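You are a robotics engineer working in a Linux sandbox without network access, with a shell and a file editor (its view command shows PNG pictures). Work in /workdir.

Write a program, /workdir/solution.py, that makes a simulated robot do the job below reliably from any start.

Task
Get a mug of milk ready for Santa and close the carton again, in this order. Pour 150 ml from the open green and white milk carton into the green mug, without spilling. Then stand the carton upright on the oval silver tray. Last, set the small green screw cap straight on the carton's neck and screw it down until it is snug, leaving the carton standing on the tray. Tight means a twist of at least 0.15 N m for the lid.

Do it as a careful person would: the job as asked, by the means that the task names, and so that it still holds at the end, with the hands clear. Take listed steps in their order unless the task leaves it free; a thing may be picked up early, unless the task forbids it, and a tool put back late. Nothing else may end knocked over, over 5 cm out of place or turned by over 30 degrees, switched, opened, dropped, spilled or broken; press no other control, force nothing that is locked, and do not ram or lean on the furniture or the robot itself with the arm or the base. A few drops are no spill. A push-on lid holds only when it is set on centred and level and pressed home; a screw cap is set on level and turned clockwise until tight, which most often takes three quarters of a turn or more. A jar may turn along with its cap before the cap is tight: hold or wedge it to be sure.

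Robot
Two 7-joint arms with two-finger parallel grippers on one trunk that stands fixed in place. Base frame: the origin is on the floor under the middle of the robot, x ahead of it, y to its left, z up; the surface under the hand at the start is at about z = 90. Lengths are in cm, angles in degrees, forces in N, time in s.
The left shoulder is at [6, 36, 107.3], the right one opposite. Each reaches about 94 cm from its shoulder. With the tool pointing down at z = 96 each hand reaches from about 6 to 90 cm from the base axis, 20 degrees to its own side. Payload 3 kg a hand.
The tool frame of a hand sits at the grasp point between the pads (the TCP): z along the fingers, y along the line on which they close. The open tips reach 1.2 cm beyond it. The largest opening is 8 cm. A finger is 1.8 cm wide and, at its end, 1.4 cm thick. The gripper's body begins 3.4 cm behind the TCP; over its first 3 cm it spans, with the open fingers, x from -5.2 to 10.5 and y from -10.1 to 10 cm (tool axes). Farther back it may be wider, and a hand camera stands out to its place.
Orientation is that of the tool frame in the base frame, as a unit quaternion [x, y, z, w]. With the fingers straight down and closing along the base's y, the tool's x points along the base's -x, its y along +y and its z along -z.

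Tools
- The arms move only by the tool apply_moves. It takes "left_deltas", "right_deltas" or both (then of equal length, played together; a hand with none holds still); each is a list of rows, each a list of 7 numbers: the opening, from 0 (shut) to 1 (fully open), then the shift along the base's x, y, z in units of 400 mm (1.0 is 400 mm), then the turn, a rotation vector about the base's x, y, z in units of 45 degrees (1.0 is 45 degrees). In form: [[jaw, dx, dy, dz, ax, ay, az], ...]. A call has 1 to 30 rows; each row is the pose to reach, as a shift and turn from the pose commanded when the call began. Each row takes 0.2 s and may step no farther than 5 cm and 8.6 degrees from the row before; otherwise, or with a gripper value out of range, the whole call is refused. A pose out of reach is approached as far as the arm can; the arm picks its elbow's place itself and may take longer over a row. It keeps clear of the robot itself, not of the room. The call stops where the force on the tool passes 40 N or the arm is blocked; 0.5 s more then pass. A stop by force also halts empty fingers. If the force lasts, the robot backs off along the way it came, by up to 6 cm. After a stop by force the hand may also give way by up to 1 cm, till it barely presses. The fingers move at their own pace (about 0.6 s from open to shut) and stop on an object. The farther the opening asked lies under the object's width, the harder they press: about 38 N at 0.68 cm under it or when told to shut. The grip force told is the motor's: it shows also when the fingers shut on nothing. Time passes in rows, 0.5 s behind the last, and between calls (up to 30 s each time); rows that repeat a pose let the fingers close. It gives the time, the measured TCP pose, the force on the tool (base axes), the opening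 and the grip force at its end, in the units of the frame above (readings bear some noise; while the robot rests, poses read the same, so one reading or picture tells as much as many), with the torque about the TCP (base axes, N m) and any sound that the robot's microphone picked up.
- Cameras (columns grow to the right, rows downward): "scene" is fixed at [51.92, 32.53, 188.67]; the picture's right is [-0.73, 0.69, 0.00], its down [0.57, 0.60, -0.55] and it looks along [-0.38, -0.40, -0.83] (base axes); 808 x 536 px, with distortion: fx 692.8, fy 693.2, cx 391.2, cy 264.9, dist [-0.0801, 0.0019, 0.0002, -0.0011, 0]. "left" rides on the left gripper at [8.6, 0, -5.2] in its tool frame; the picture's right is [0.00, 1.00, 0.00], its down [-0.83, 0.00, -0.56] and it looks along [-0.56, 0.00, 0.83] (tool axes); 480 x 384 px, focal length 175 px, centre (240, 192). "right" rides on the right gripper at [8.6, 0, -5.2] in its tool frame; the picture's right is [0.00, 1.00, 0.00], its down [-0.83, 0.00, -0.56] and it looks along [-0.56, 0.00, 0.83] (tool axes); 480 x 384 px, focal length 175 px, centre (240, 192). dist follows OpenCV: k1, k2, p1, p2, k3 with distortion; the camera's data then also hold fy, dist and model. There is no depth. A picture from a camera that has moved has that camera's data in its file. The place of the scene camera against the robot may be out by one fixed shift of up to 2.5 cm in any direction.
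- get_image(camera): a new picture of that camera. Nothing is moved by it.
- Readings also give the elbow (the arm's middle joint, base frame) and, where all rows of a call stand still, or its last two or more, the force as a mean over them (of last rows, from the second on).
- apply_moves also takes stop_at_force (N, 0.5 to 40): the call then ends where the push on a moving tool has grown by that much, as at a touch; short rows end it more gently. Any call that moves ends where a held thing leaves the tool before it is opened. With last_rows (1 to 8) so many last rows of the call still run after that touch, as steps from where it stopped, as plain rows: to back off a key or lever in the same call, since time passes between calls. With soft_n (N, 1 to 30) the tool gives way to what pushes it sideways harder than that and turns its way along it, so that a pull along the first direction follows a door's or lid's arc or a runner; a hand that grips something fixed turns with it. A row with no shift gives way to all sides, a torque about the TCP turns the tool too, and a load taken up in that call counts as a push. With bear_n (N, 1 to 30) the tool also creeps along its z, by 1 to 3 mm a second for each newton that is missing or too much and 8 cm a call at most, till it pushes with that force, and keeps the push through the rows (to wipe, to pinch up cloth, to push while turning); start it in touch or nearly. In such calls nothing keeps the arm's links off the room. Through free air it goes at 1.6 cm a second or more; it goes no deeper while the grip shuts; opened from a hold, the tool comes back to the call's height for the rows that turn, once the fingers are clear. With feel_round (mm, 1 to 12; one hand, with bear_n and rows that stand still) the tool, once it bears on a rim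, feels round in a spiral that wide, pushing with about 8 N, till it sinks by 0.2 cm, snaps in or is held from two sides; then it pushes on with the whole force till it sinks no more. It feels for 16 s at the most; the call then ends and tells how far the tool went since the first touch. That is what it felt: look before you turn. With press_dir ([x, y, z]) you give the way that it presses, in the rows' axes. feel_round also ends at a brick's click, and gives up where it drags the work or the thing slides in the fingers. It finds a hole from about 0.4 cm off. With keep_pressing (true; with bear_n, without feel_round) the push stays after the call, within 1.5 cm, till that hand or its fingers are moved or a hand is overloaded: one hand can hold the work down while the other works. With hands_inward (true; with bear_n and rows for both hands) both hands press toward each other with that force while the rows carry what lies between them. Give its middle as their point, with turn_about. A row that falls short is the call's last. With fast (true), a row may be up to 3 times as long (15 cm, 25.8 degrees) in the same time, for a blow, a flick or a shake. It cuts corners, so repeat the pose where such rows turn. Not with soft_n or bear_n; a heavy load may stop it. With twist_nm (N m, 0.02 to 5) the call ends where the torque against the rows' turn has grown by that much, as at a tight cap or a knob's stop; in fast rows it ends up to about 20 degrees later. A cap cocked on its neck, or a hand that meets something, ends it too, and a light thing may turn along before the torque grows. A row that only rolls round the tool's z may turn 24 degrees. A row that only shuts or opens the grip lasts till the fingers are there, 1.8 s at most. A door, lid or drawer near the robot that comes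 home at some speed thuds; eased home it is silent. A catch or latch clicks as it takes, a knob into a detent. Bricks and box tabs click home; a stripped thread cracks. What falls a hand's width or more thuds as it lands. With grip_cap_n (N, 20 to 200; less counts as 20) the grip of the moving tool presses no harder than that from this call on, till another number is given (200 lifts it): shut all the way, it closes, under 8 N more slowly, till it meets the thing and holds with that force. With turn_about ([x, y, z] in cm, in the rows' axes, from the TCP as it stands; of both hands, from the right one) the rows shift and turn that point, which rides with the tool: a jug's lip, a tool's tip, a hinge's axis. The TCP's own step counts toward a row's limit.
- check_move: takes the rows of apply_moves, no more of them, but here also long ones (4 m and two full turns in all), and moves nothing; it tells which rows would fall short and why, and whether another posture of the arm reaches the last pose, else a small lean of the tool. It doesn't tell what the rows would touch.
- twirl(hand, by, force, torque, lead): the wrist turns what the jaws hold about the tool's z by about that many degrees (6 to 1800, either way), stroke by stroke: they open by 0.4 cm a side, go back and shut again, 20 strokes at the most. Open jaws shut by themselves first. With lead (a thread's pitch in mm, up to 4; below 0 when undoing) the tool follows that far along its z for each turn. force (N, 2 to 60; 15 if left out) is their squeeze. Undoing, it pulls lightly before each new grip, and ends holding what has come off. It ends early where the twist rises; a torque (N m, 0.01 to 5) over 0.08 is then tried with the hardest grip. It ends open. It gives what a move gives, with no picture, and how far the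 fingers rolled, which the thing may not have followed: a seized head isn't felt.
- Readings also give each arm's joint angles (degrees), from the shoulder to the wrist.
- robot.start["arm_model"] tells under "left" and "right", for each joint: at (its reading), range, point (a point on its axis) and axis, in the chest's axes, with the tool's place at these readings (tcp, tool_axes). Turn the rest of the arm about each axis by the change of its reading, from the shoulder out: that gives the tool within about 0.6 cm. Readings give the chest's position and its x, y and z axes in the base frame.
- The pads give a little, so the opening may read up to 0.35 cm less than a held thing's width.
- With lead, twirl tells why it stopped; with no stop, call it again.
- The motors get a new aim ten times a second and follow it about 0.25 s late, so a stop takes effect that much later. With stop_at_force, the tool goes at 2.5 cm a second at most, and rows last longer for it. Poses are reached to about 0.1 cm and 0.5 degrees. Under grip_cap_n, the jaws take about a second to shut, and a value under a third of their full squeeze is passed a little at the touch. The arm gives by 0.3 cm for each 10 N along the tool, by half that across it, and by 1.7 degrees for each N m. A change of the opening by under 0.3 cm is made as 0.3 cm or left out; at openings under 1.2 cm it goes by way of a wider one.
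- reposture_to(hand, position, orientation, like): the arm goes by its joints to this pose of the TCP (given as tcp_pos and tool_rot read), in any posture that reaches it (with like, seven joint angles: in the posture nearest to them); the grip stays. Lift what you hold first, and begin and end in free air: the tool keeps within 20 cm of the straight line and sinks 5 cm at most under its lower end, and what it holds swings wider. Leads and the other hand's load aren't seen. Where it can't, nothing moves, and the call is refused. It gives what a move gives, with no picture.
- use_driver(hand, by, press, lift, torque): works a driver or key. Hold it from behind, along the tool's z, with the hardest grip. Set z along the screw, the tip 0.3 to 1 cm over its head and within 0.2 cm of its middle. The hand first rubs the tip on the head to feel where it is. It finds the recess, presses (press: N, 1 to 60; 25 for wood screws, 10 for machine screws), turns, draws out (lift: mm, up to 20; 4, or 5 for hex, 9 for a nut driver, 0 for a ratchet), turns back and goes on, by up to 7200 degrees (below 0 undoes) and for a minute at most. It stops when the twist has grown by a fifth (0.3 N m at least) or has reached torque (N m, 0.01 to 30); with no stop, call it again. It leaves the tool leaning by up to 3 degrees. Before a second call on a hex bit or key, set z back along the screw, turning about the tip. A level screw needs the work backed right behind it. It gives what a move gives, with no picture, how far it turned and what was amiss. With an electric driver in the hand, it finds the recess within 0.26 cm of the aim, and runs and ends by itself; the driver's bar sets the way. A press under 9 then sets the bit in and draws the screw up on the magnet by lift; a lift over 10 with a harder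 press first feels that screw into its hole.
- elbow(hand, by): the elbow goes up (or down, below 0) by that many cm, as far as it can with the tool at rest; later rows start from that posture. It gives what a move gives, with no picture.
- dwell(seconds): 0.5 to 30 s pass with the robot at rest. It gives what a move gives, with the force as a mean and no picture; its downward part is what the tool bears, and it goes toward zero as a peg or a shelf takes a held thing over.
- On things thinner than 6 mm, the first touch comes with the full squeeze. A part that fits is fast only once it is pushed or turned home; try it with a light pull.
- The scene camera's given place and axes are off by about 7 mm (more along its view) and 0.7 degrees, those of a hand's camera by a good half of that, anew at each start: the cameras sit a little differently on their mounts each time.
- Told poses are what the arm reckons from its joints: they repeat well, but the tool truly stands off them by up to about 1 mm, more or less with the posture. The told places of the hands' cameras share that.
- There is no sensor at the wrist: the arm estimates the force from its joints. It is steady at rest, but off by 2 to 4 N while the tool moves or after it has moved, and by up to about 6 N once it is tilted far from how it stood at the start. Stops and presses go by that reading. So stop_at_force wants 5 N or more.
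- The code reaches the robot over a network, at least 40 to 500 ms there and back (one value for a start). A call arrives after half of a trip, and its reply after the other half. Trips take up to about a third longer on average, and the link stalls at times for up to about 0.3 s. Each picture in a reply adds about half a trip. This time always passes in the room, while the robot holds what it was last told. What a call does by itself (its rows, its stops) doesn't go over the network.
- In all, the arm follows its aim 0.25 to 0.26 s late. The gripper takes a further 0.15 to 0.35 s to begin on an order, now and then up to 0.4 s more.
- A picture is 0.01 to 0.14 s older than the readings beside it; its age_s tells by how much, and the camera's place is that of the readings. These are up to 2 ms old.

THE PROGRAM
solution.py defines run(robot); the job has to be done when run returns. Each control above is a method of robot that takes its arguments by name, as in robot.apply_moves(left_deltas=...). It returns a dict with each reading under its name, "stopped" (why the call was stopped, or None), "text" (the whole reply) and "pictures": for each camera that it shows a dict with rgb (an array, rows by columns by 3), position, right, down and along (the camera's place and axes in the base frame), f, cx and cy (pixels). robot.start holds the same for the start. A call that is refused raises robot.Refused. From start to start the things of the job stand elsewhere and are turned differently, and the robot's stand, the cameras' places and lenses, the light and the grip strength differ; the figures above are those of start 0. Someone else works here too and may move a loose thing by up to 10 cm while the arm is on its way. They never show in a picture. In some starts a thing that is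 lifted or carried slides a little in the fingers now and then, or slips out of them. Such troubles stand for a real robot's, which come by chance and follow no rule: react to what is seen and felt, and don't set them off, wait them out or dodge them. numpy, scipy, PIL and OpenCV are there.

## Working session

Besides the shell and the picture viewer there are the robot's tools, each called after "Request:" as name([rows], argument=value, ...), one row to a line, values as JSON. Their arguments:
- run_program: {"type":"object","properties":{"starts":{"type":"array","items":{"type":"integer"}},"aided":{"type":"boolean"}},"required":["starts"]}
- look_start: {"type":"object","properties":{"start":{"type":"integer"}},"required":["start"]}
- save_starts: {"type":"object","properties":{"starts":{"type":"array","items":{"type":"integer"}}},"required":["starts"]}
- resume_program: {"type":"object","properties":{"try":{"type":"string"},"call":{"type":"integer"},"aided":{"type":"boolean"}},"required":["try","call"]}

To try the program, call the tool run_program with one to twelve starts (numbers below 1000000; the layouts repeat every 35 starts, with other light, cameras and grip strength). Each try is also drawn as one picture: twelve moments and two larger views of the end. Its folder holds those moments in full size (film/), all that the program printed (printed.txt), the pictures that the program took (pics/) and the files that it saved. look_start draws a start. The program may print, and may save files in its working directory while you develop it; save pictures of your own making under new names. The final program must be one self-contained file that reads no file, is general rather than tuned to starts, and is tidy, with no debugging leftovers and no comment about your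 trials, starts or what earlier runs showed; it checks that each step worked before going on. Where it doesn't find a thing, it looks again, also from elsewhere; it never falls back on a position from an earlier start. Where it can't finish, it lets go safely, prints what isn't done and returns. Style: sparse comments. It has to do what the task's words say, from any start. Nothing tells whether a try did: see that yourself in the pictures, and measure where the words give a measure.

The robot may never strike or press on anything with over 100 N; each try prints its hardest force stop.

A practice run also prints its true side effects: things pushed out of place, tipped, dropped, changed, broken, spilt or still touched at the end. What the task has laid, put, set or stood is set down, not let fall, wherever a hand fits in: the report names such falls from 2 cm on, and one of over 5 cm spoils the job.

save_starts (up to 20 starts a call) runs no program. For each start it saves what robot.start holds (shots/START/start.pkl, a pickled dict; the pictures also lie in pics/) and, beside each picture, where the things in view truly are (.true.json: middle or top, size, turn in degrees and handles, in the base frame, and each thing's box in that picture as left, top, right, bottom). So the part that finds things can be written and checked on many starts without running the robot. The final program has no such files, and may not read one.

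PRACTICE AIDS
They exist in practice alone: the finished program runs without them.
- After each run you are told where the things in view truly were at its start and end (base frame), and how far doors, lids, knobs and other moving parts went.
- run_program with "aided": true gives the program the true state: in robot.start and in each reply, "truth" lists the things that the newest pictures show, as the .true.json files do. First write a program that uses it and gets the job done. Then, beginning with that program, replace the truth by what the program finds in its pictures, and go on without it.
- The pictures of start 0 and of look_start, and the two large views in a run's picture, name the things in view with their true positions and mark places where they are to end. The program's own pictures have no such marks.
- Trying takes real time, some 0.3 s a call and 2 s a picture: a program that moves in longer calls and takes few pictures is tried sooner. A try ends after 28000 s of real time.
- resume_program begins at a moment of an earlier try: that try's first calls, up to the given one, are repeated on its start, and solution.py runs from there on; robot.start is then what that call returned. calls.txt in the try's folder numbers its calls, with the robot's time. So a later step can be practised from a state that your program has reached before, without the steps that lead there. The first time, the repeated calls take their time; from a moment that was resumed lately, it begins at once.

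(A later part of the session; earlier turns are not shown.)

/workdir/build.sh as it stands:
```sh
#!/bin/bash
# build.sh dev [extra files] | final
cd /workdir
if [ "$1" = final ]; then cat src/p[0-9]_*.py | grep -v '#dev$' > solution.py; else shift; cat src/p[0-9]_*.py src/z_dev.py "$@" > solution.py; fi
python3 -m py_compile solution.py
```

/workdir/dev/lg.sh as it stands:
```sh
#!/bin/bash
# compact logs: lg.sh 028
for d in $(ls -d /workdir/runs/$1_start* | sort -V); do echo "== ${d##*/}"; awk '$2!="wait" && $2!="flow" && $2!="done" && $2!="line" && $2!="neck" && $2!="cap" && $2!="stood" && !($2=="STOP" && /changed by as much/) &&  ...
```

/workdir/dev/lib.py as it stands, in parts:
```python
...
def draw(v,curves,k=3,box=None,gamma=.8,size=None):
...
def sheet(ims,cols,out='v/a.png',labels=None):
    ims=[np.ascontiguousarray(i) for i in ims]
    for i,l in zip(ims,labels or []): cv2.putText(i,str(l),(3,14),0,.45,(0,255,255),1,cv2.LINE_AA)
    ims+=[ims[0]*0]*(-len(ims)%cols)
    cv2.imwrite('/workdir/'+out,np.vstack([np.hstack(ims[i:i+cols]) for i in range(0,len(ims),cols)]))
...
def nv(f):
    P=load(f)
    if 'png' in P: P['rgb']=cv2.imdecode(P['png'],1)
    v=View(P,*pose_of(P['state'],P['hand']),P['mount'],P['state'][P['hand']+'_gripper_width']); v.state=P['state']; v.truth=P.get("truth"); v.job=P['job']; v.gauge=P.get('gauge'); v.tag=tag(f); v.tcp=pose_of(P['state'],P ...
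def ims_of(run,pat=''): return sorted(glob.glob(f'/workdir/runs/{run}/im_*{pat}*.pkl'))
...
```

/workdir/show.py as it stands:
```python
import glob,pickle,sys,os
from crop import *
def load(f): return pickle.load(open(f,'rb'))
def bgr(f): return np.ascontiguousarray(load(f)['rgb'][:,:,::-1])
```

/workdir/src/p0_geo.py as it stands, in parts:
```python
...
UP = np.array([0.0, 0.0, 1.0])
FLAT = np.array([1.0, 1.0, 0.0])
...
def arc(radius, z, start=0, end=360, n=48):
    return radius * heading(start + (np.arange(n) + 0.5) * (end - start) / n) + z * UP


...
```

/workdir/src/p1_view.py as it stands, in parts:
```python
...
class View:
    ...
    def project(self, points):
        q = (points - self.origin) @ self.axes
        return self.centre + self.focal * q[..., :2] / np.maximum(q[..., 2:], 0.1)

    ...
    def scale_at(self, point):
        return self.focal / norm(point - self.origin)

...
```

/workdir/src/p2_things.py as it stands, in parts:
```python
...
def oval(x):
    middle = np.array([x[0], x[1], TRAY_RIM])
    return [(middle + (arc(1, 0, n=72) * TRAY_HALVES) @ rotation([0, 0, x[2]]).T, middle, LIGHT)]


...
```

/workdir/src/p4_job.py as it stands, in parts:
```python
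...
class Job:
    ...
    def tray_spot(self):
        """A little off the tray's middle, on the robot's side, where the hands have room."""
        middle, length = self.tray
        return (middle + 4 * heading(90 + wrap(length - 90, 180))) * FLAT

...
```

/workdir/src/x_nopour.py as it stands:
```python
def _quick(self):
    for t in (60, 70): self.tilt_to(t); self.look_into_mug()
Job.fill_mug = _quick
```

```bash
cd /workdir; dev/lg.sh 029 110; for s in 113 127 117 121; do echo == $s; grep -E ' (wait|flow|rest) ' runs/029_start$s/log.txt | awk '{ if ($2=="wait") printf "w%s:%s,%s,%s ", $3,$4,$5,$7; else if ($2=="flow") printf "[%d %.1f %d %.1f] ", $1,$3,$4,$6; else printf "REST %s\n",$4}'; done; cat dev/t5.py; python3 dev/t5.py 029_start113 029_start127 029_start117 029_start121
```

```text
== 029_start113
42.3 side -103.34 -3 [29.03 10.34 99.5 ] 57.00
127.9 rest 92.68 147.70 0.28
150.9 tray [-0.   -0.18  0.  ] (0.53 0.53 1.00)
228.5 height (-0.52 0) 0.40
270.0 twirl OK 257.00 [-0.06  0.04  0.65] (0.20 -0.20 -0.30) 
273.7 height (-0.84 0) 0.48
== 029_start117
57.3 side -105.60 0 [35.95 15.6  99.5 ] 327.00
136.2 rest 93.30 151.44 0.38
230.1 height (-0.42 0) 0.40
262.0 twirl OK 254.00 [-0.2   0.05  0.7 ] (1.40 -1.00 -0.20) 
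265.3 height (-0.76 0) 0.50
== 029_start121
60.1 SLID [7.46 0.01 0.86] [1.   0.   0.03] 0.00
65.0 side -101.89 0 [34.7  11.89 99.5 ] 159.00
148.6 rest 89.60 149.57 0.39
221.2 STOP stopped in row 13 (right hand): the held thing left the tool; the commanded pose is now the measure
224.4 TROUBLE move_cap Dropped('what the right hand held slipped out') (1183 680 683 666) [ 41.93   2.96 119.9
224.4 TRUTH lid (25.90 -18.00 90.50) -114.00 0
288.4 height (-0.40 0) 0.33
330.6 twirl OK 242.00 [-0.    0.01  0.66] (0.70 -0.60 0.90) (
334.3 height (-0.70 0) 0.44
== 029_start127
35.5 side -119.42 -27 [30.69  2.42 99.5 ] 42.00
106.8 rest 93.77 157.05 0.35
144.2 tray [0.87 0.34 0.  ] (0.57 0.43 1.00)
193.8 height (-0.50 0) 0.38
235.9 twirl OK 272.00 [-0.07 -0.    0.66] (1.70 0.50 -0.10) (
239.4 height (-0.80 0) 0.48
== 113
w50.00:0.18,0.00,0.89 w55.00:0.12,0.00,0.90 w60.00:0.14,0.00,0.91 w65.00:0.12,0.00,0.91 w69.90:0.12,0.00,0.90 w73.23:0.12,0.00,0.85 w75.63:0.13,0.00,0.82 w77.43:0.12,0.00,0.80 w78.84:0.13,0.00,0.76 w79.98:0.15,0.00,0.71 w81.06:0.18,0.00,0.71 w82.15:0.13,0.00,0.74 w83.24:0.14,0.00,0.78 w84.34:0.19,0.00,0.80 w85.44:0.12,0.00,0.79 w86.55:0.13,0.00,0.82 w87.66:0.13,0.00,0.88 w88.77:0.12,0.00,0.88 w89.88:0.13,0.00,0.90 w90.99:1.59,0.00,0.92 [93 91.0 0 2.0] [95 91.3 7 2.0] [97 91.6 14 4.0] [99 92.0 24 4.7] [100 92.4 33 6.0] [102 92.7 41 6.0] [103 93.0 39 4.0] [105 93.4 52 3.8] [106 93.8 63 5.9] [108 94.1 71 6.8] [110 94.3 78 5.1] [111 94.7 89 5.1] [113 95.0 102 7.0] [114 95.3 115 7.7] [116 95.5 117 6.8] [117 95.6 119 2.4] [119 96.0 134 2.6] [121 96.2 143 5.9] [122 96.2 147 6.2] REST 147.70
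== 127
w50.00:0.13,0.00,0.89 w55.00:0.13,0.00,0.89 w60.00:0.16,0.00,0.89 w65.00:0.16,0.00,0.89 w69.90:0.14,0.00,0.88 w73.23:0.15,0.00,0.85 w75.63:0.20,0.00,0.85 w77.43:0.14,0.00,0.82 w78.84:0.16,0.00,0.79 w79.98:0.14,0.00,0.77 w81.06:0.15,0.00,0.79 w82.15:0.10,0.00,0.79 w83.24:0.12,0.00,0.81 w84.34:0.20,0.00,0.84 w85.44:0.19,0.00,0.83 w86.55:0.17,0.00,0.84 w87.66:0.14,0.00,0.89 w88.77:0.17,0.00,0.89 w89.88:0.12,0.00,0.91 w90.99:0.21,0.00,0.89 w92.10:0.69,0.00,0.88 [72 92.1 0 2.0] [73 92.4 3 2.0] [74 92.7 20 10.3] [75 92.8 20 7.9] [76 92.9 26 6.8] [77 93.1 31 6.2] [77 93.2 33 4.1] [79 93.5 33 3.8] [79 93.7 37 2.3] [80 94.0 33 1.9] [81 94.3 48 2.9] [82 94.6 44 3.6] [83 94.8 52 4.1] [84 95.1 63 7.4] [85 95.2 61 5.2] [86 95.4 71 6.9] [87 95.5 80 7.6] [88 95.7 86 6.9] [89 95.8 84 7.0] [90 96.0 91 6.1] [91 96.2 102 5.8] [92 96.3 102 6.1] [92 96.5 108 6.4] [93 96.7 114 5.9] [94 97.0 117 5.6] [95 97.2 123 5.5] [96 97.3 127 4.9] [97 97.5 140 5.3] [98 97.5 140 6.2] [99 97.4 143 5.7] [100 97.4 145 3.4] [101 97.5 151 3.0] [102 97.5 155 3.7] REST 157.05
== 117
w50.00:0.12,0.00,0.77 w55.00:0.12,0.00,0.76 w60.00:0.10,0.00,0.77 w65.00:0.13,0.00,0.77 w69.90:0.14,0.00,0.77 w73.23:0.12,0.00,0.77 w75.63:0.09,0.00,0.76 w77.43:0.09,0.00,0.73 w78.84:0.14,0.00,0.65 w79.98:0.18,0.00,0.61 w81.06:0.13,0.00,0.60 w82.15:0.15,0.00,0.61 w83.24:0.11,0.00,0.60 w84.34:0.11,0.00,0.62 w85.44:0.15,0.00,0.66 w86.55:0.11,0.00,0.69 w87.66:0.14,0.00,0.69 w88.77:0.11,0.00,0.69 w89.88:0.12,0.00,0.69 w90.99:0.11,0.00,0.71 w92.10:1.50,0.00,0.73 [101 92.1 0 2.0] [102 92.4 1 2.0] [103 92.7 14 5.5] [105 93.0 20 5.3] [106 93.3 28 6.6] [107 93.5 31 5.6] [108 93.7 41 5.8] [109 94.0 39 3.3] [111 94.3 46 3.6] [112 94.6 61 6.0] [113 94.8 61 6.2] [114 95.0 69 6.2] [115 95.3 82 6.0] [116 95.5 84 6.0] [118 95.7 89 5.3] [119 96.0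 95 4.2] [120 96.2 106 5.5] [121 96.5 117 8.6] [122 96.6 127 8.7] [124 96.6 123 6.7] [125 96.6 136 4.6] [126 96.6 142 4.4] [127 96.6 143 5.2] [128 96.6 147 3.1] [130 96.7 145 1.3] [131 96.9 157 3.3] REST 151.44
== 121
w50.00:0.15,0.00,0.95 w55.00:0.05,0.00,0.95 w60.00:0.16,0.00,0.95 w65.00:0.17,0.00,0.95 w69.90:0.07,0.00,0.94 w73.23:0.07,0.00,0.92 w75.63:0.13,0.00,0.88 w77.43:0.09,0.00,0.86 w78.84:0.07,0.00,0.82 w79.98:0.05,0.00,0.76 w81.06:0.06,0.00,0.75 w82.15:0.17,0.00,0.79 w83.24:0.04,0.00,0.82 w84.34:0.05,0.00,0.84 w85.44:0.16,0.00,0.85 w86.55:1.25,0.00,0.88 [110 86.5 0 2.0] [112 86.9 0 2.0] [114 87.2 0 0.0] [116 87.8 0 0.0] [117 88.4 11 1.2] [119 89.0 18 4.5] [120 89.3 26 5.3] [122 89.7 35 5.1] [124 90.0 37 4.2] [125 90.4 46 3.9] [127 90.8 65 6.2] [128 91.1 71 7.6] [130 91.3 72 4.6] [132 91.7 84 3.8] [133 92.2 93 5.2] [135 92.5 102 6.2] [136 92.8 112 6.0] [138 93.1 127 6.7] [139 93.2 134 6.8] [141 93.1 134 4.7] [143 93.1 149 4.6] REST 149.57
from lib import *
ims=[];lab=[]
for run in sys.argv[1:]:
    fs=ims_of(run,'run_milk'); fs=[fs[i] for i in np.linspace(1,len(fs)-1,5).astype(int)]+ims_of(run,'fill_mug.look')[-1:]
    for f in fs:
        v=nv(f); g=gauge_of(v); V=g.volume(v); z=MUG_FLOOR+V/np.pi/MUG_BORE**2
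        uv=v.project(g.mug-1*UP)
        a=draw(v,[g.mug*FLAT+arc(MUG_BORE,z,bearing(g.mug-v.origin)-70,bearing(g.mug-v.origin)+70,5)],box=(uv[0],uv[1],85),size=310,gamma=.65)
        d=np.clip(128+200*(g.shade(v)-g.empty),0,255).astype(np.uint8)[::-1]; d=cv2.cvtColor(cv2.resize(d,(310,len(g.HEIGHTS))),cv2.COLOR_GRAY2BGR)
        y=int(round((g.HEIGHTS[-1]-z)/.05)); d[y,:25]=(0,0,255); d[y,-25:]=(0,0,255)
        ims.append(np.vstack([a,d])); lab.append(f'{v.tag} {V:.0f}')
sheet(ims,6,labels=lab)
```

View /workdir/v/a.png

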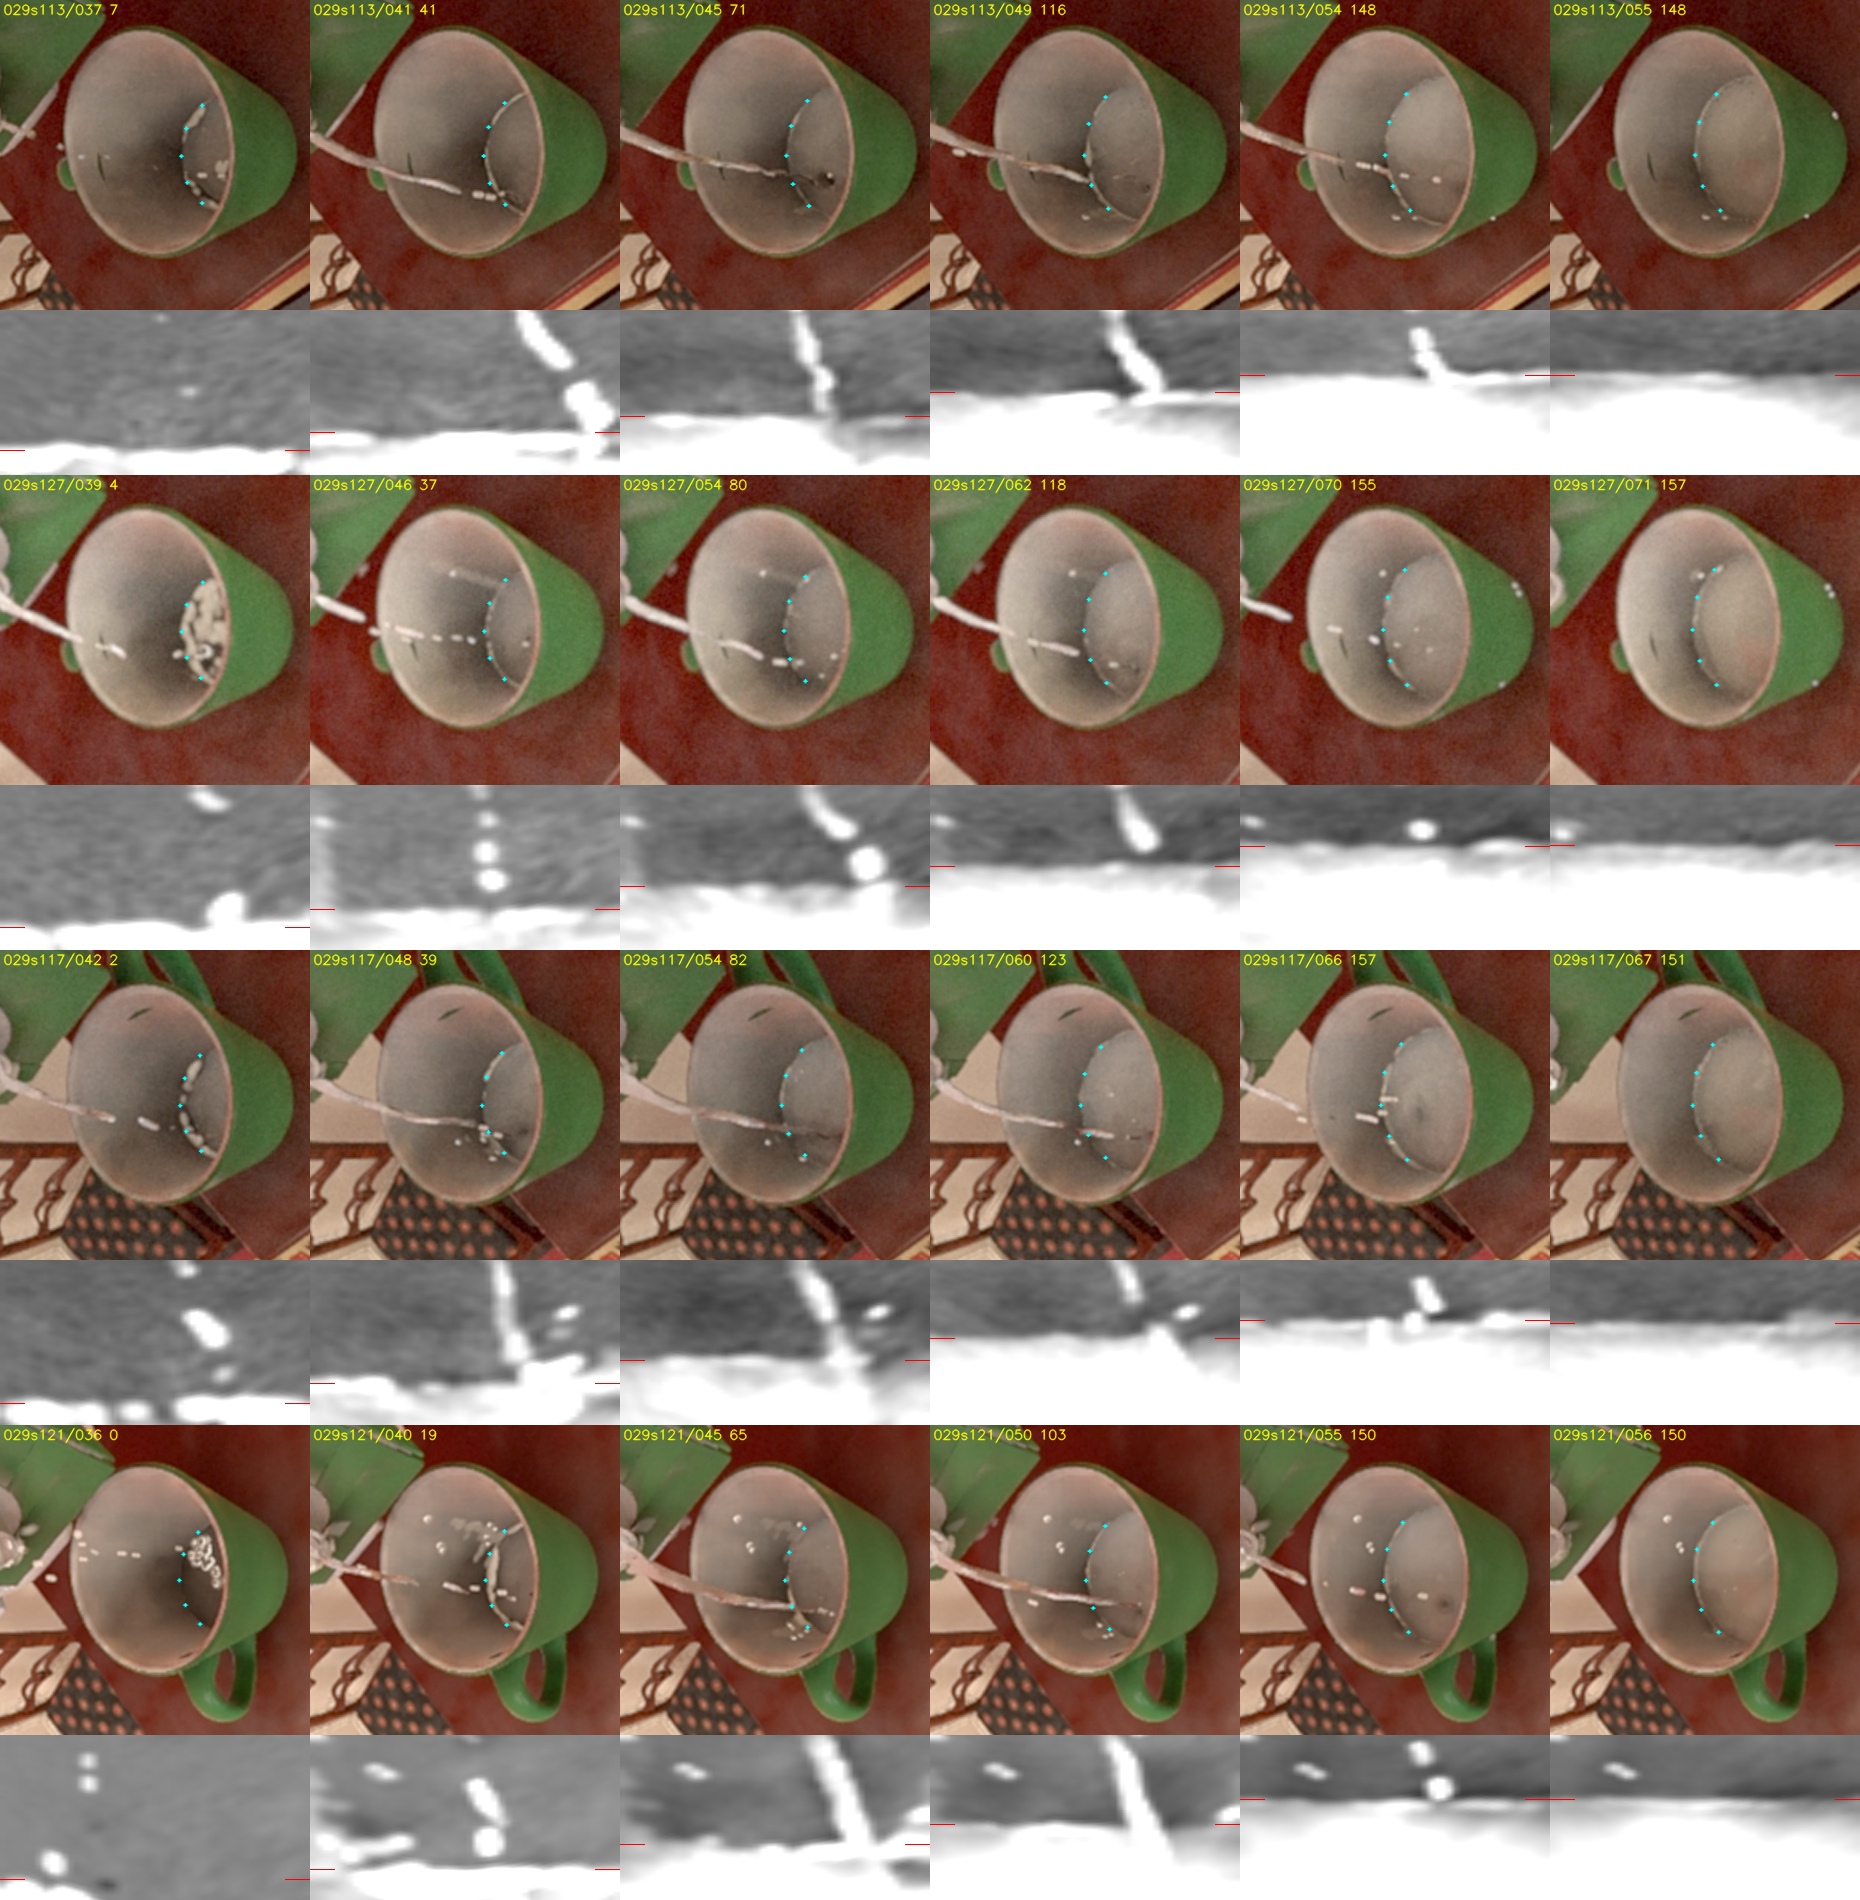

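```bash
cd /workdir; grep -A3 -B3 'left the tool' runs/029_start121/log.txt | cut -c1-260; cat > dev/t2.py <<'E'
exec(open('/workdir/dev/lib.py').read())
ims=[];L=[]
for s in (113,127,117,121):
  for f in (ims_of(f'029_start{s}','fill_mug.look')[-1],ims_of(f'029_start{s}','find_cap')[0]):
    v=nv(f); m=v.job['mug']*FLAT+93*UP
    uv=v.project(m)
    ims.append(draw(v,[],box=(*uv,v.scale_at(m)*13),size=400,gamma=.7)); L.append(v.tag)
sheet(ims[::2]+ims[1::2],4,labels=L[::2]+L[1::2])
E
python3 dev/t2.py
```

```text
192.8 tray [0.2  0.07 0.  ] (0.58 0.57 1.00)
192.8 cap [ 25.95 -18.02  90.  ] (0.20 -0.90 1.70 2.60 1.60 -0.90)
217.9 done pick_cap 64 0
221.2 STOP stopped in row 13 (right hand): the held thing left the tool; the commanded pose is now the measured one
224.4 TROUBLE move_cap Dropped('what the right hand held slipped out') (1183 680 683 666) [ 41.93   2.96 119.9 ] [ 26.12 -17.99 127.83] 7.96 1.50
224.4 TRUTH lid (25.90 -18.00 90.50) -114.00 0
229.1 tray [0.07 0.03 0.  ] (0.57 0.57 1.00)
```

View /workdir/v/a.png

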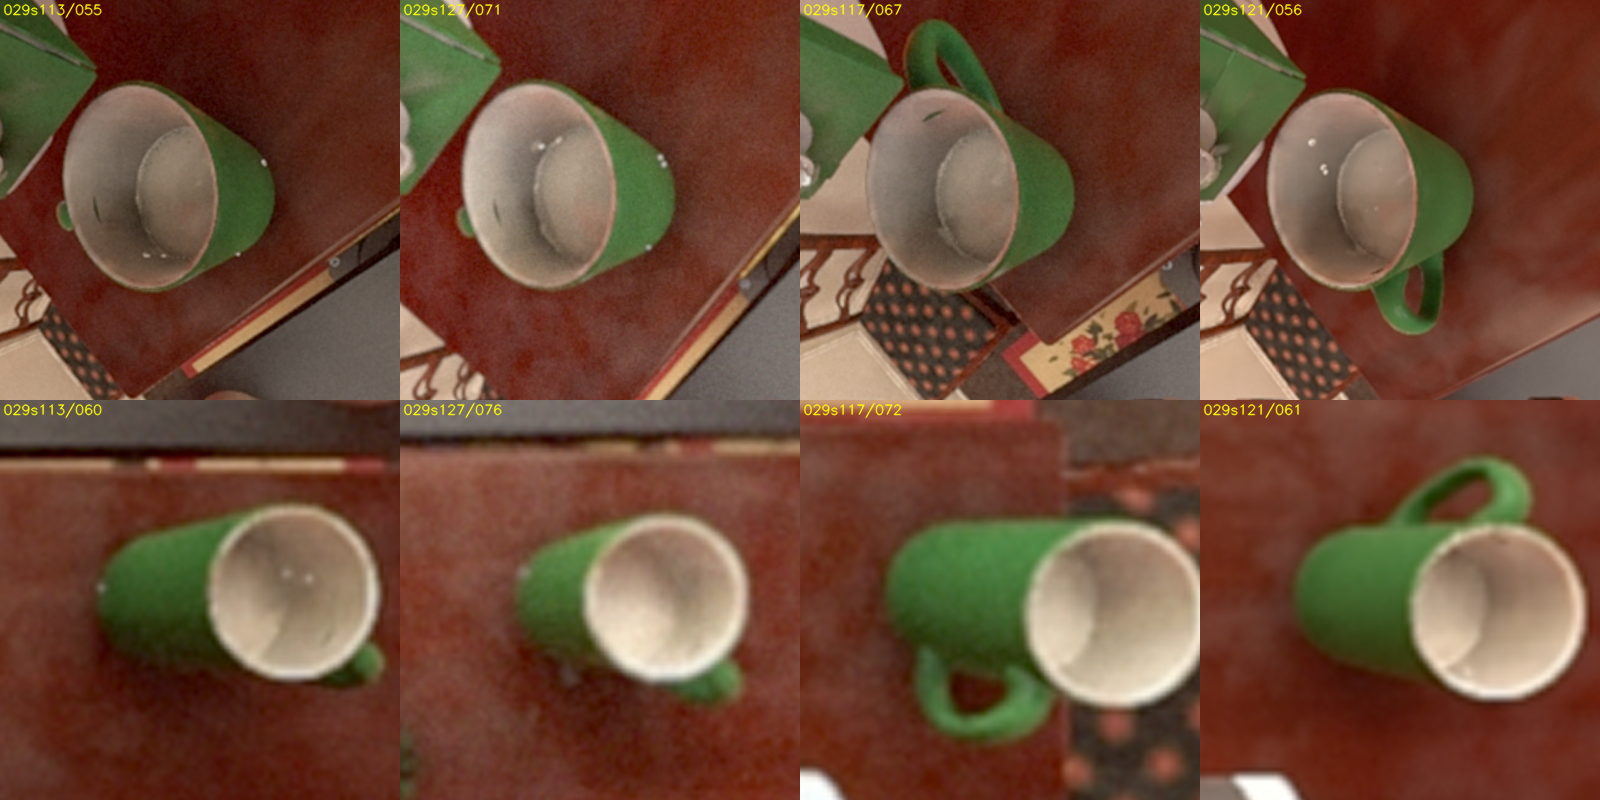

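```bash
cd /workdir; python3 - <<'E'
import json,glob
seen={}
for n in range(35):
    T={}
    for f in glob.glob(f'shots/{n}/**/*.true.json',recursive=True):
        d=json.load(open(f)); d=d if isinstance(d,list) else d.get('things',d)
        for t in d: T[t['name']]=t
    tr=T.get('silver tray')
    if n==0: print({k:(v.get('centre'),v.get('size'),v.get('foot_top_z')) for k,v in T.items()})
    if tr and 'mug' in T: print(n,[round(a-b,1) for a,b in zip(T['mug']['centre'][:2],tr['centre'])],end='; ')
E
```

```text
{'milk carton': ([29.7, -10.9, 101.6], [6.9, 6.9, 23.3], [90.0, 113.3]), 'mug': ([25.9, 17.8, 94.7], [11.6, 7.8, 9.5], [90.0, 99.5]), 'silver tray': ([27.4, -38.8, 91.7], [32.5, 21.2, 3.5], [90.0, 93.5]), 'fir garland': ([58.2, -45.2, 103.3], [124.7, 33.4, 26.6], [90.0, 116.6]), 'table lamp': ([29.9, -59.8, 107.5], [29.0, 29.0, 35.0], [90.0, 125.0])}
0 [-1.5, 56.6]; 1 [0.5, 50.0]; 2 [1.6, 55.2]; 3 [-0.2, 51.9]; 4 [-2.5, 50.4]; 5 [4.3, 51.5]; 6 [6.7, 57.5]; 7 [4.5, 45.7]; 8 [2.6, 45.6]; 9 [-0.2, 44.8]; 10 [3.8, 57.8]; 11 [5.3, 57.5]; 12 [4.9, 58.3]; 13 [5.1, 50.0]; 14 [4.9, 53.2]; 15 [5.6, 43.8]; 16 [5.5, 51.3]; 17 [3.7, 60.1]; 18 [-0.4, 57.9]; 19 [5.0, 51.0]; 20 [-0.5, 57.6]; 21 [-0.3, 52.5]; 22 [4.6, 42.4]; 23 [6.0, 57.2]; 24 [3.2, 61.9]; 25 [3.5, 45.0]; 26 [3.9, 40.0]; 27 [-1.1, 61.0]; 28 [4.7, 52.5]; 29 [3.4, 48.9]; 30 [0.8, 47.0]; 31 [6.3, 47.5]; 32 [-0.6, 54.1]; 33 [-1.3, 47.6]; 34 [1.3, 49.2]; 
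```

View /workdir/runs/029_start127/film.png

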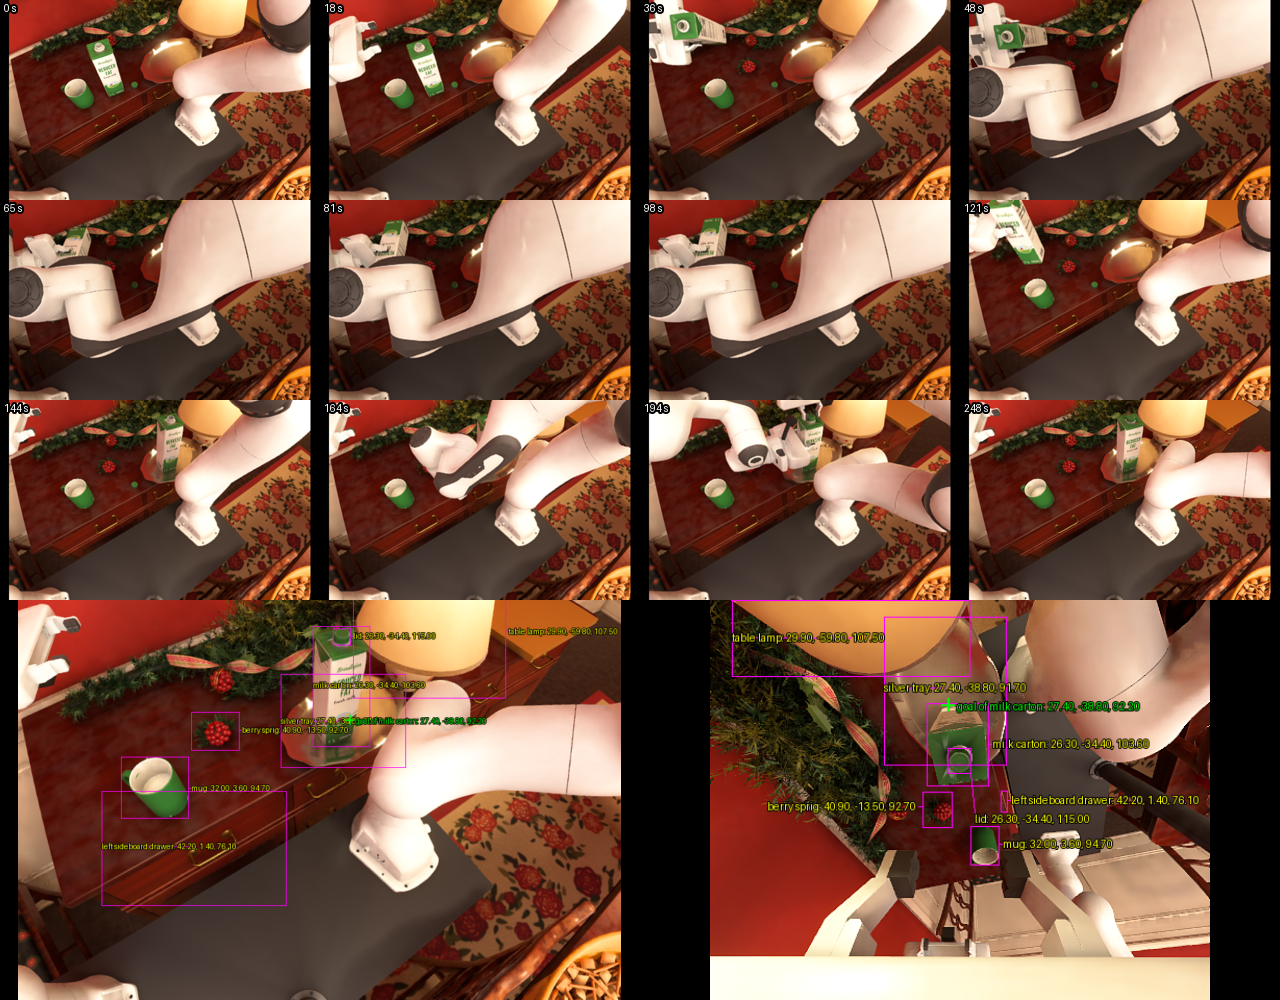

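```bash
cd /workdir; cat > dev/t2.py <<'E'
exec(open('/workdir/dev/lib.py').read())
ims=[];L=[]
c=np.array([29.9,-59.8,0])
for f in (ims_of('029_start127','find_tray')[0],ims_of('029_start127','find_cap')[0],ims_of('029_start127','steady_carton.close_in')[0],ims_of('029_start127','cap_is_under')[-1]):
    v=nv(f)
    ims.append(draw(v,[c+arc(11,125,n=60),c+arc(14.5,107,n=60)],box=(240,192,240),size=640,gamma=1)); L.append(v.tag)
sheet(ims,2,labels=L)
E
python3 dev/t2.py
```

```text
(no output)
```

View /workdir/v/a.png

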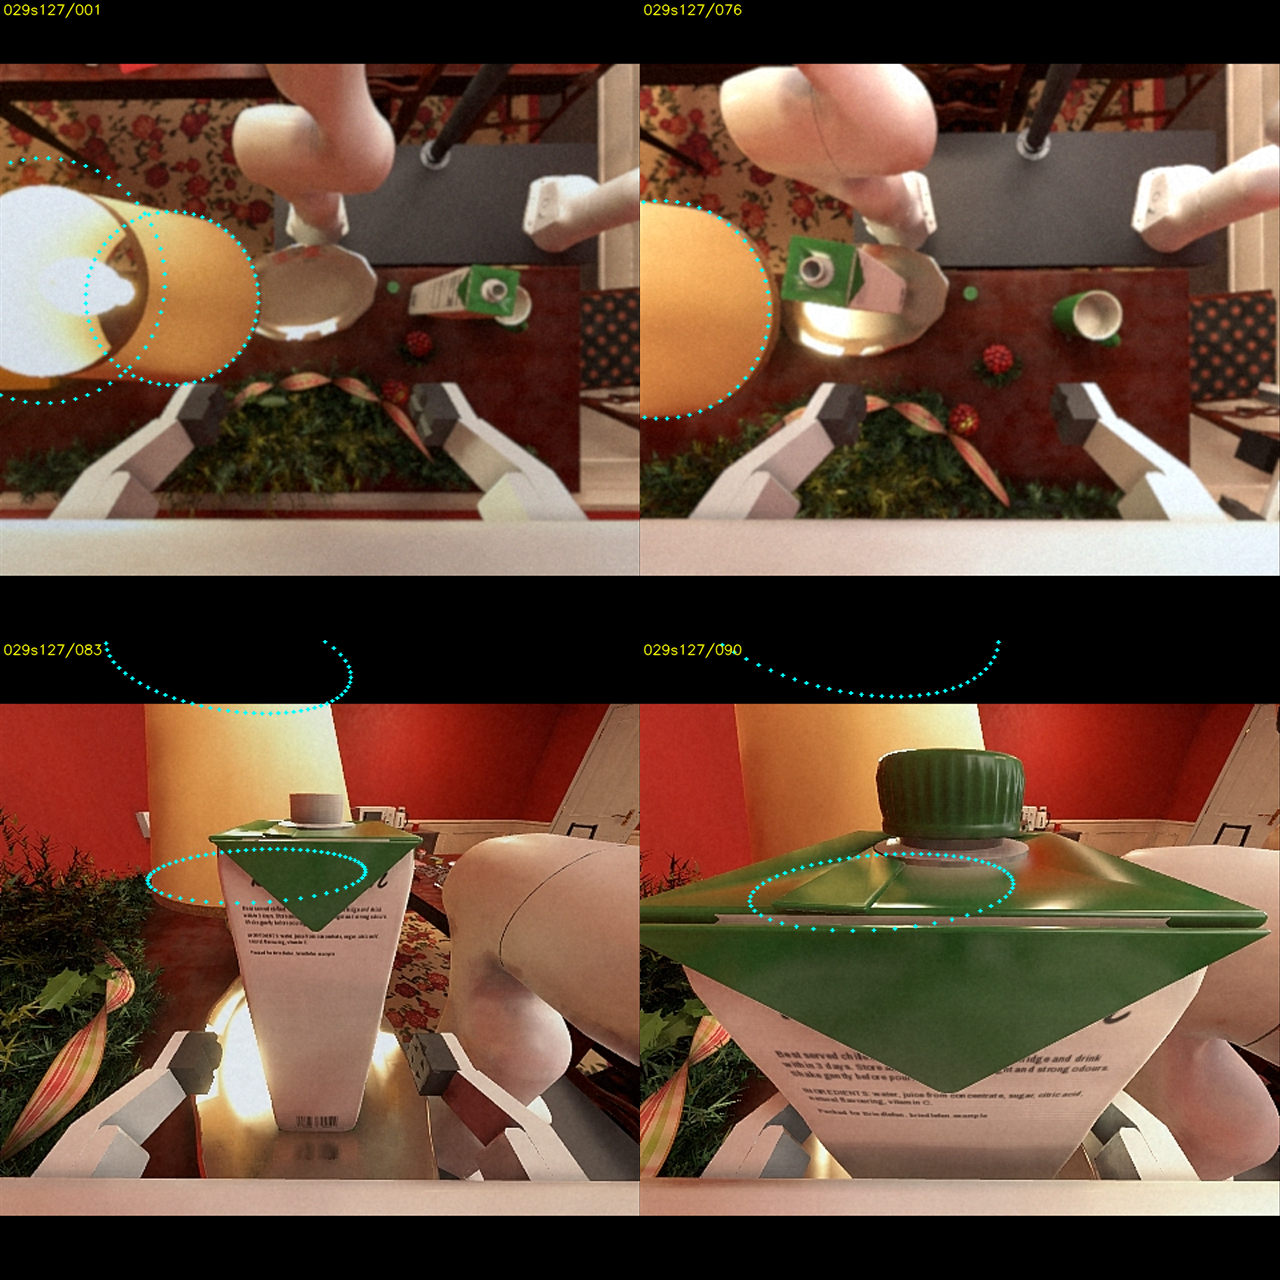

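```bash
cd /workdir; sed -i 's/return (middle + 4 \* heading(90/return (middle + TRAY_OFFSET * heading(90/; s/^HOLD_SIDE, CAP_HEADING, CAP_LEAN = .*/TRAY_OFFSET, HOLD_SIDE = 2.0, -100.0\nCAP_HEADING, CAP_LEAN = 170.0, 14.0/' src/p4_job.py; cat > src/x1.py <<'E'
TRAY_OFFSET = 0.5
E
./build.sh dev src/x_nopour.py src/x1.py
```

```text
(no output)
```

Request:
run_program(starts=[140,147,148], aided=true)

```text
start 140: the program ran to its end; ended at 244 s after 116 calls; force stops 0; side effects: none; picture: runs/030_start140/film.png
truly, at the start (base frame, cm): milk carton middle [29.7, -10.9, 101.6], turned 177.0 degrees; mug middle [25.9, 17.8, 94.7], turned 55.0 degrees; silver tray middle [27.4, -38.8, 91.7], turned -80.0 degrees; table lamp middle [29.9, -59.8, 107.5], turned -90.0 degrees; fir garland middle [58.2, -45.2, 103.3], turned -90.0 degrees; lamp knob middle [29.9, -68.6, 98.5], turned to 90.0 degrees (shut 0.0, open 90.0); berry sprig middle [40.9, -13.5, 92.7], turned -80.0 degrees
truly, at the end (base frame, cm): milk carton middle [27.6, -36.7, 103.6], turned 170.0 degrees; mug middle [28.9, 11.2, 94.7], turned 52.0 degrees; silver tray middle [27.4, -38.8, 91.7], turned -80.0 degrees; lid middle [27.6, -36.7, 115.0], turned -101.0 degrees; berry sprig middle [40.9, -13.5, 92.7], turned -80.0 degrees; table lamp middle [29.9, -59.8, 107.5], turned -90.0 degrees; left sideboard drawer middle [42.2, 1.4, 76.1], slid to 0.0 (shut 0.0, open 34.0)
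truly, parts that move: lamp knob turns from 0 (shut) to 90 (open) degrees: 90 at the start, 90 to 90 on the way, 90 at the end; left sideboard drawer slides from 0 (shut) to 340 (open) mm: 0 at the start, 0 to 0 on the way, 0 at the end; wide sideboard drawer slides from 0 (shut) to 340 (open) mm: 0 at the start, 0 to 0 on the way, 0 at the end
The mug holds about 0 ml.
Done.

start 147: the program ran to its end; ended at 253 s after 116 calls; force stops 0; side effects: none; picture: runs/030_start147/film.png
truly, at the start (base frame, cm): milk carton middle [34.8, -9.2, 101.6], turned -175.0 degrees; mug middle [36.9, 1.8, 94.7], turned 178.0 degrees; silver tray middle [32.4, -43.8, 91.7], turned -80.0 degrees; table lamp middle [34.9, -64.8, 107.5], turned -90.0 degrees; fir garland middle [63.2, -50.2, 103.3], turned -90.0 degrees; berry sprig middle [45.9, -18.5, 92.7], turned -80.0 degrees
truly, at the end (base frame, cm): milk carton middle [32.3, -43.0, 103.6], turned 170.0 degrees; mug middle [38.4, 9.3, 94.7], turned 171.0 degrees; silver tray middle [32.4, -43.8, 91.7], turned -80.0 degrees; lid middle [32.3, -43.0, 115.1], turned -98.0 degrees; table lamp middle [34.9, -64.8, 107.5], turned -90.0 degrees; berry sprig middle [45.9, -18.5, 92.7], turned -80.0 degrees; left sideboard drawer middle [47.2, -3.6, 76.1], slid to 0.0 (shut 0.0, open 34.0)
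truly, parts that move: left sideboard drawer slides from 0 (shut) to 340 (open) mm: 0 at the start, 0 to 0 on the way, 0 at the end; wide sideboard drawer slides from 0 (shut) to 340 (open) mm: 0 at the start, 0 to 0 on the way, 0 at the end
The mug holds about 0 ml.
Done.

start 148: the program ran to its end; ended at 144 s after 80 calls; force stops 0; side effects: none; picture: runs/030_start148/film.png
truly, at the start (base frame, cm): milk carton middle [30.0, -3.0, 101.6], turned -90.0 degrees; mug middle [30.0, 11.8, 94.7], turned 55.0 degrees; silver tray middle [27.4, -33.8, 91.7], turned -80.0 degrees; fir garland middle [58.2, -40.2, 103.3], turned -90.0 degrees; table lamp middle [29.9, -54.8, 107.5], turned -90.0 degrees; berry sprig middle [40.9, -8.5, 92.7], turned -80.0 degrees
truly, at the end (base frame, cm): milk carton middle [30.1, -2.2, 101.6], turned -100.0 degrees; mug middle [30.0, 11.8, 94.7], turned 55.0 degrees; silver tray middle [27.4, -33.8, 91.7], turned -80.0 degrees; berry sprig middle [40.9, -8.5, 92.7], turned -80.0 degrees; lid middle [26.0, -13.0, 90.5], turned -90.0 degrees; table lamp middle [29.9, -54.8, 107.5], turned -90.0 degrees; left sideboard drawer middle [42.2, 6.4, 76.1], slid to 0.0 (shut 0.0, open 34.0)
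truly, parts that move: left sideboard drawer slides from 0 (shut) to 340 (open) mm: 0 at the start, 0 to 0 on the way, 0 at the end
The mug holds about 0 ml.
Stopped: the carton did not come to stand on the tray. Not done: stand the carton on the tray, screw the cap on.
```

```bash
cd /workdir; dev/lg.sh 030 150;  cat > dev/t2.py <<'E'
exec(open('/workdir/dev/lib.py').read())
ims=[];L=[]
for f in ims_of('030_start148','stand_on_tray')[:3]+ims_of('030_start140','stand_on_tray')[:2]+ims_of('030_start140','find_cap')[:1]:
    v=nv(f); t=v.job['tray']
    ims.append(draw(v,oval([*t[0][:2],t[1]]),box=(200,172,100),size=400)); L.append(v.tag)
sheet(ims,3,labels=L)
E
python3 dev/t2.py
```

```text
== 030_start140
44.9 side -106.30 0 [24.94 16.3  99.5 ] 57.00
53.5 TRUTH mug (27.90 13.30 94.70) 53.00 0
57.0 TRUTH mug (28.90 11.20 94.70) 52.00 0
57.0 TROUBLE take_up_watch Lost('the mug is not where it was') (979) [ 34.82  14.85 116.41] [ 16.14  17.67 103.99] 6.71 8.01
78.5 SLID [7.18 0.   1.15] [1.   0.   0.03] 0
83.4 side -102.76 -3 [27.71  9.76 99.5 ] 57.00
119.5 SLID [6.73 0.01 1.34] [1.   0.   0.05] 0
197.4 height (-0.44 0) 0.45
230.1 twirl OK 252.00 [0.07 0.22 0.67] (0.00 -0.40 -0.70) (0.04 -0.43 0.09)
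233.7 height (-0.76 1) 0.46
== 030_start147
43.6 side -91.81 0 [38.79  1.81 99.5 ] 177.00
51.4 TRUTH mug (38.00 7.70 94.70) 171.00 0
54.9 TRUTH mug (38.40 9.30 94.70) 171.00 0
54.9 TROUBLE take_up_watch Lost('the mug is not where it was') (979) [ 48.72   2.79 116.47] [ 29.84   0.89 104.07] 6.68 8.01
81.2 side -99.12 0 [40.02  9.12 99.5 ] 177.00
197.1 height (-0.44 0) 0.31
238.8 twirl OK 253.00 [0.09 0.09 0.64] (-1.50 1.10 -0.10) (-0.19 -0.31 0.19)
242.5 height (-0.74 0) 0.53
== 030_start148
33.4 SLID [5.44 0.01 0.51] [1.   0.   0.01] 0.00
55.3 side -106.27 -6 [29.07 10.27 99.5 ] 54.00
95.5 tray None (0.36 0.42 1.00)
104.2 tray None (0.37 0.42 1.00)
112.9 tray None (0.38 0.49 1.00)
121.6 SLID [7.5  0.02 0.61] [ 1.   -0.    0.03] 0
121.6 tray None (0.37 0.46 1.00)
125.3 TROUBLE stand_on_tray Trouble('the carton did not come to stand on the tray') (1115) [ 31.57  -7.64 118.84] [ 37.19 -35.01 136.88] 6.69 8.00
```

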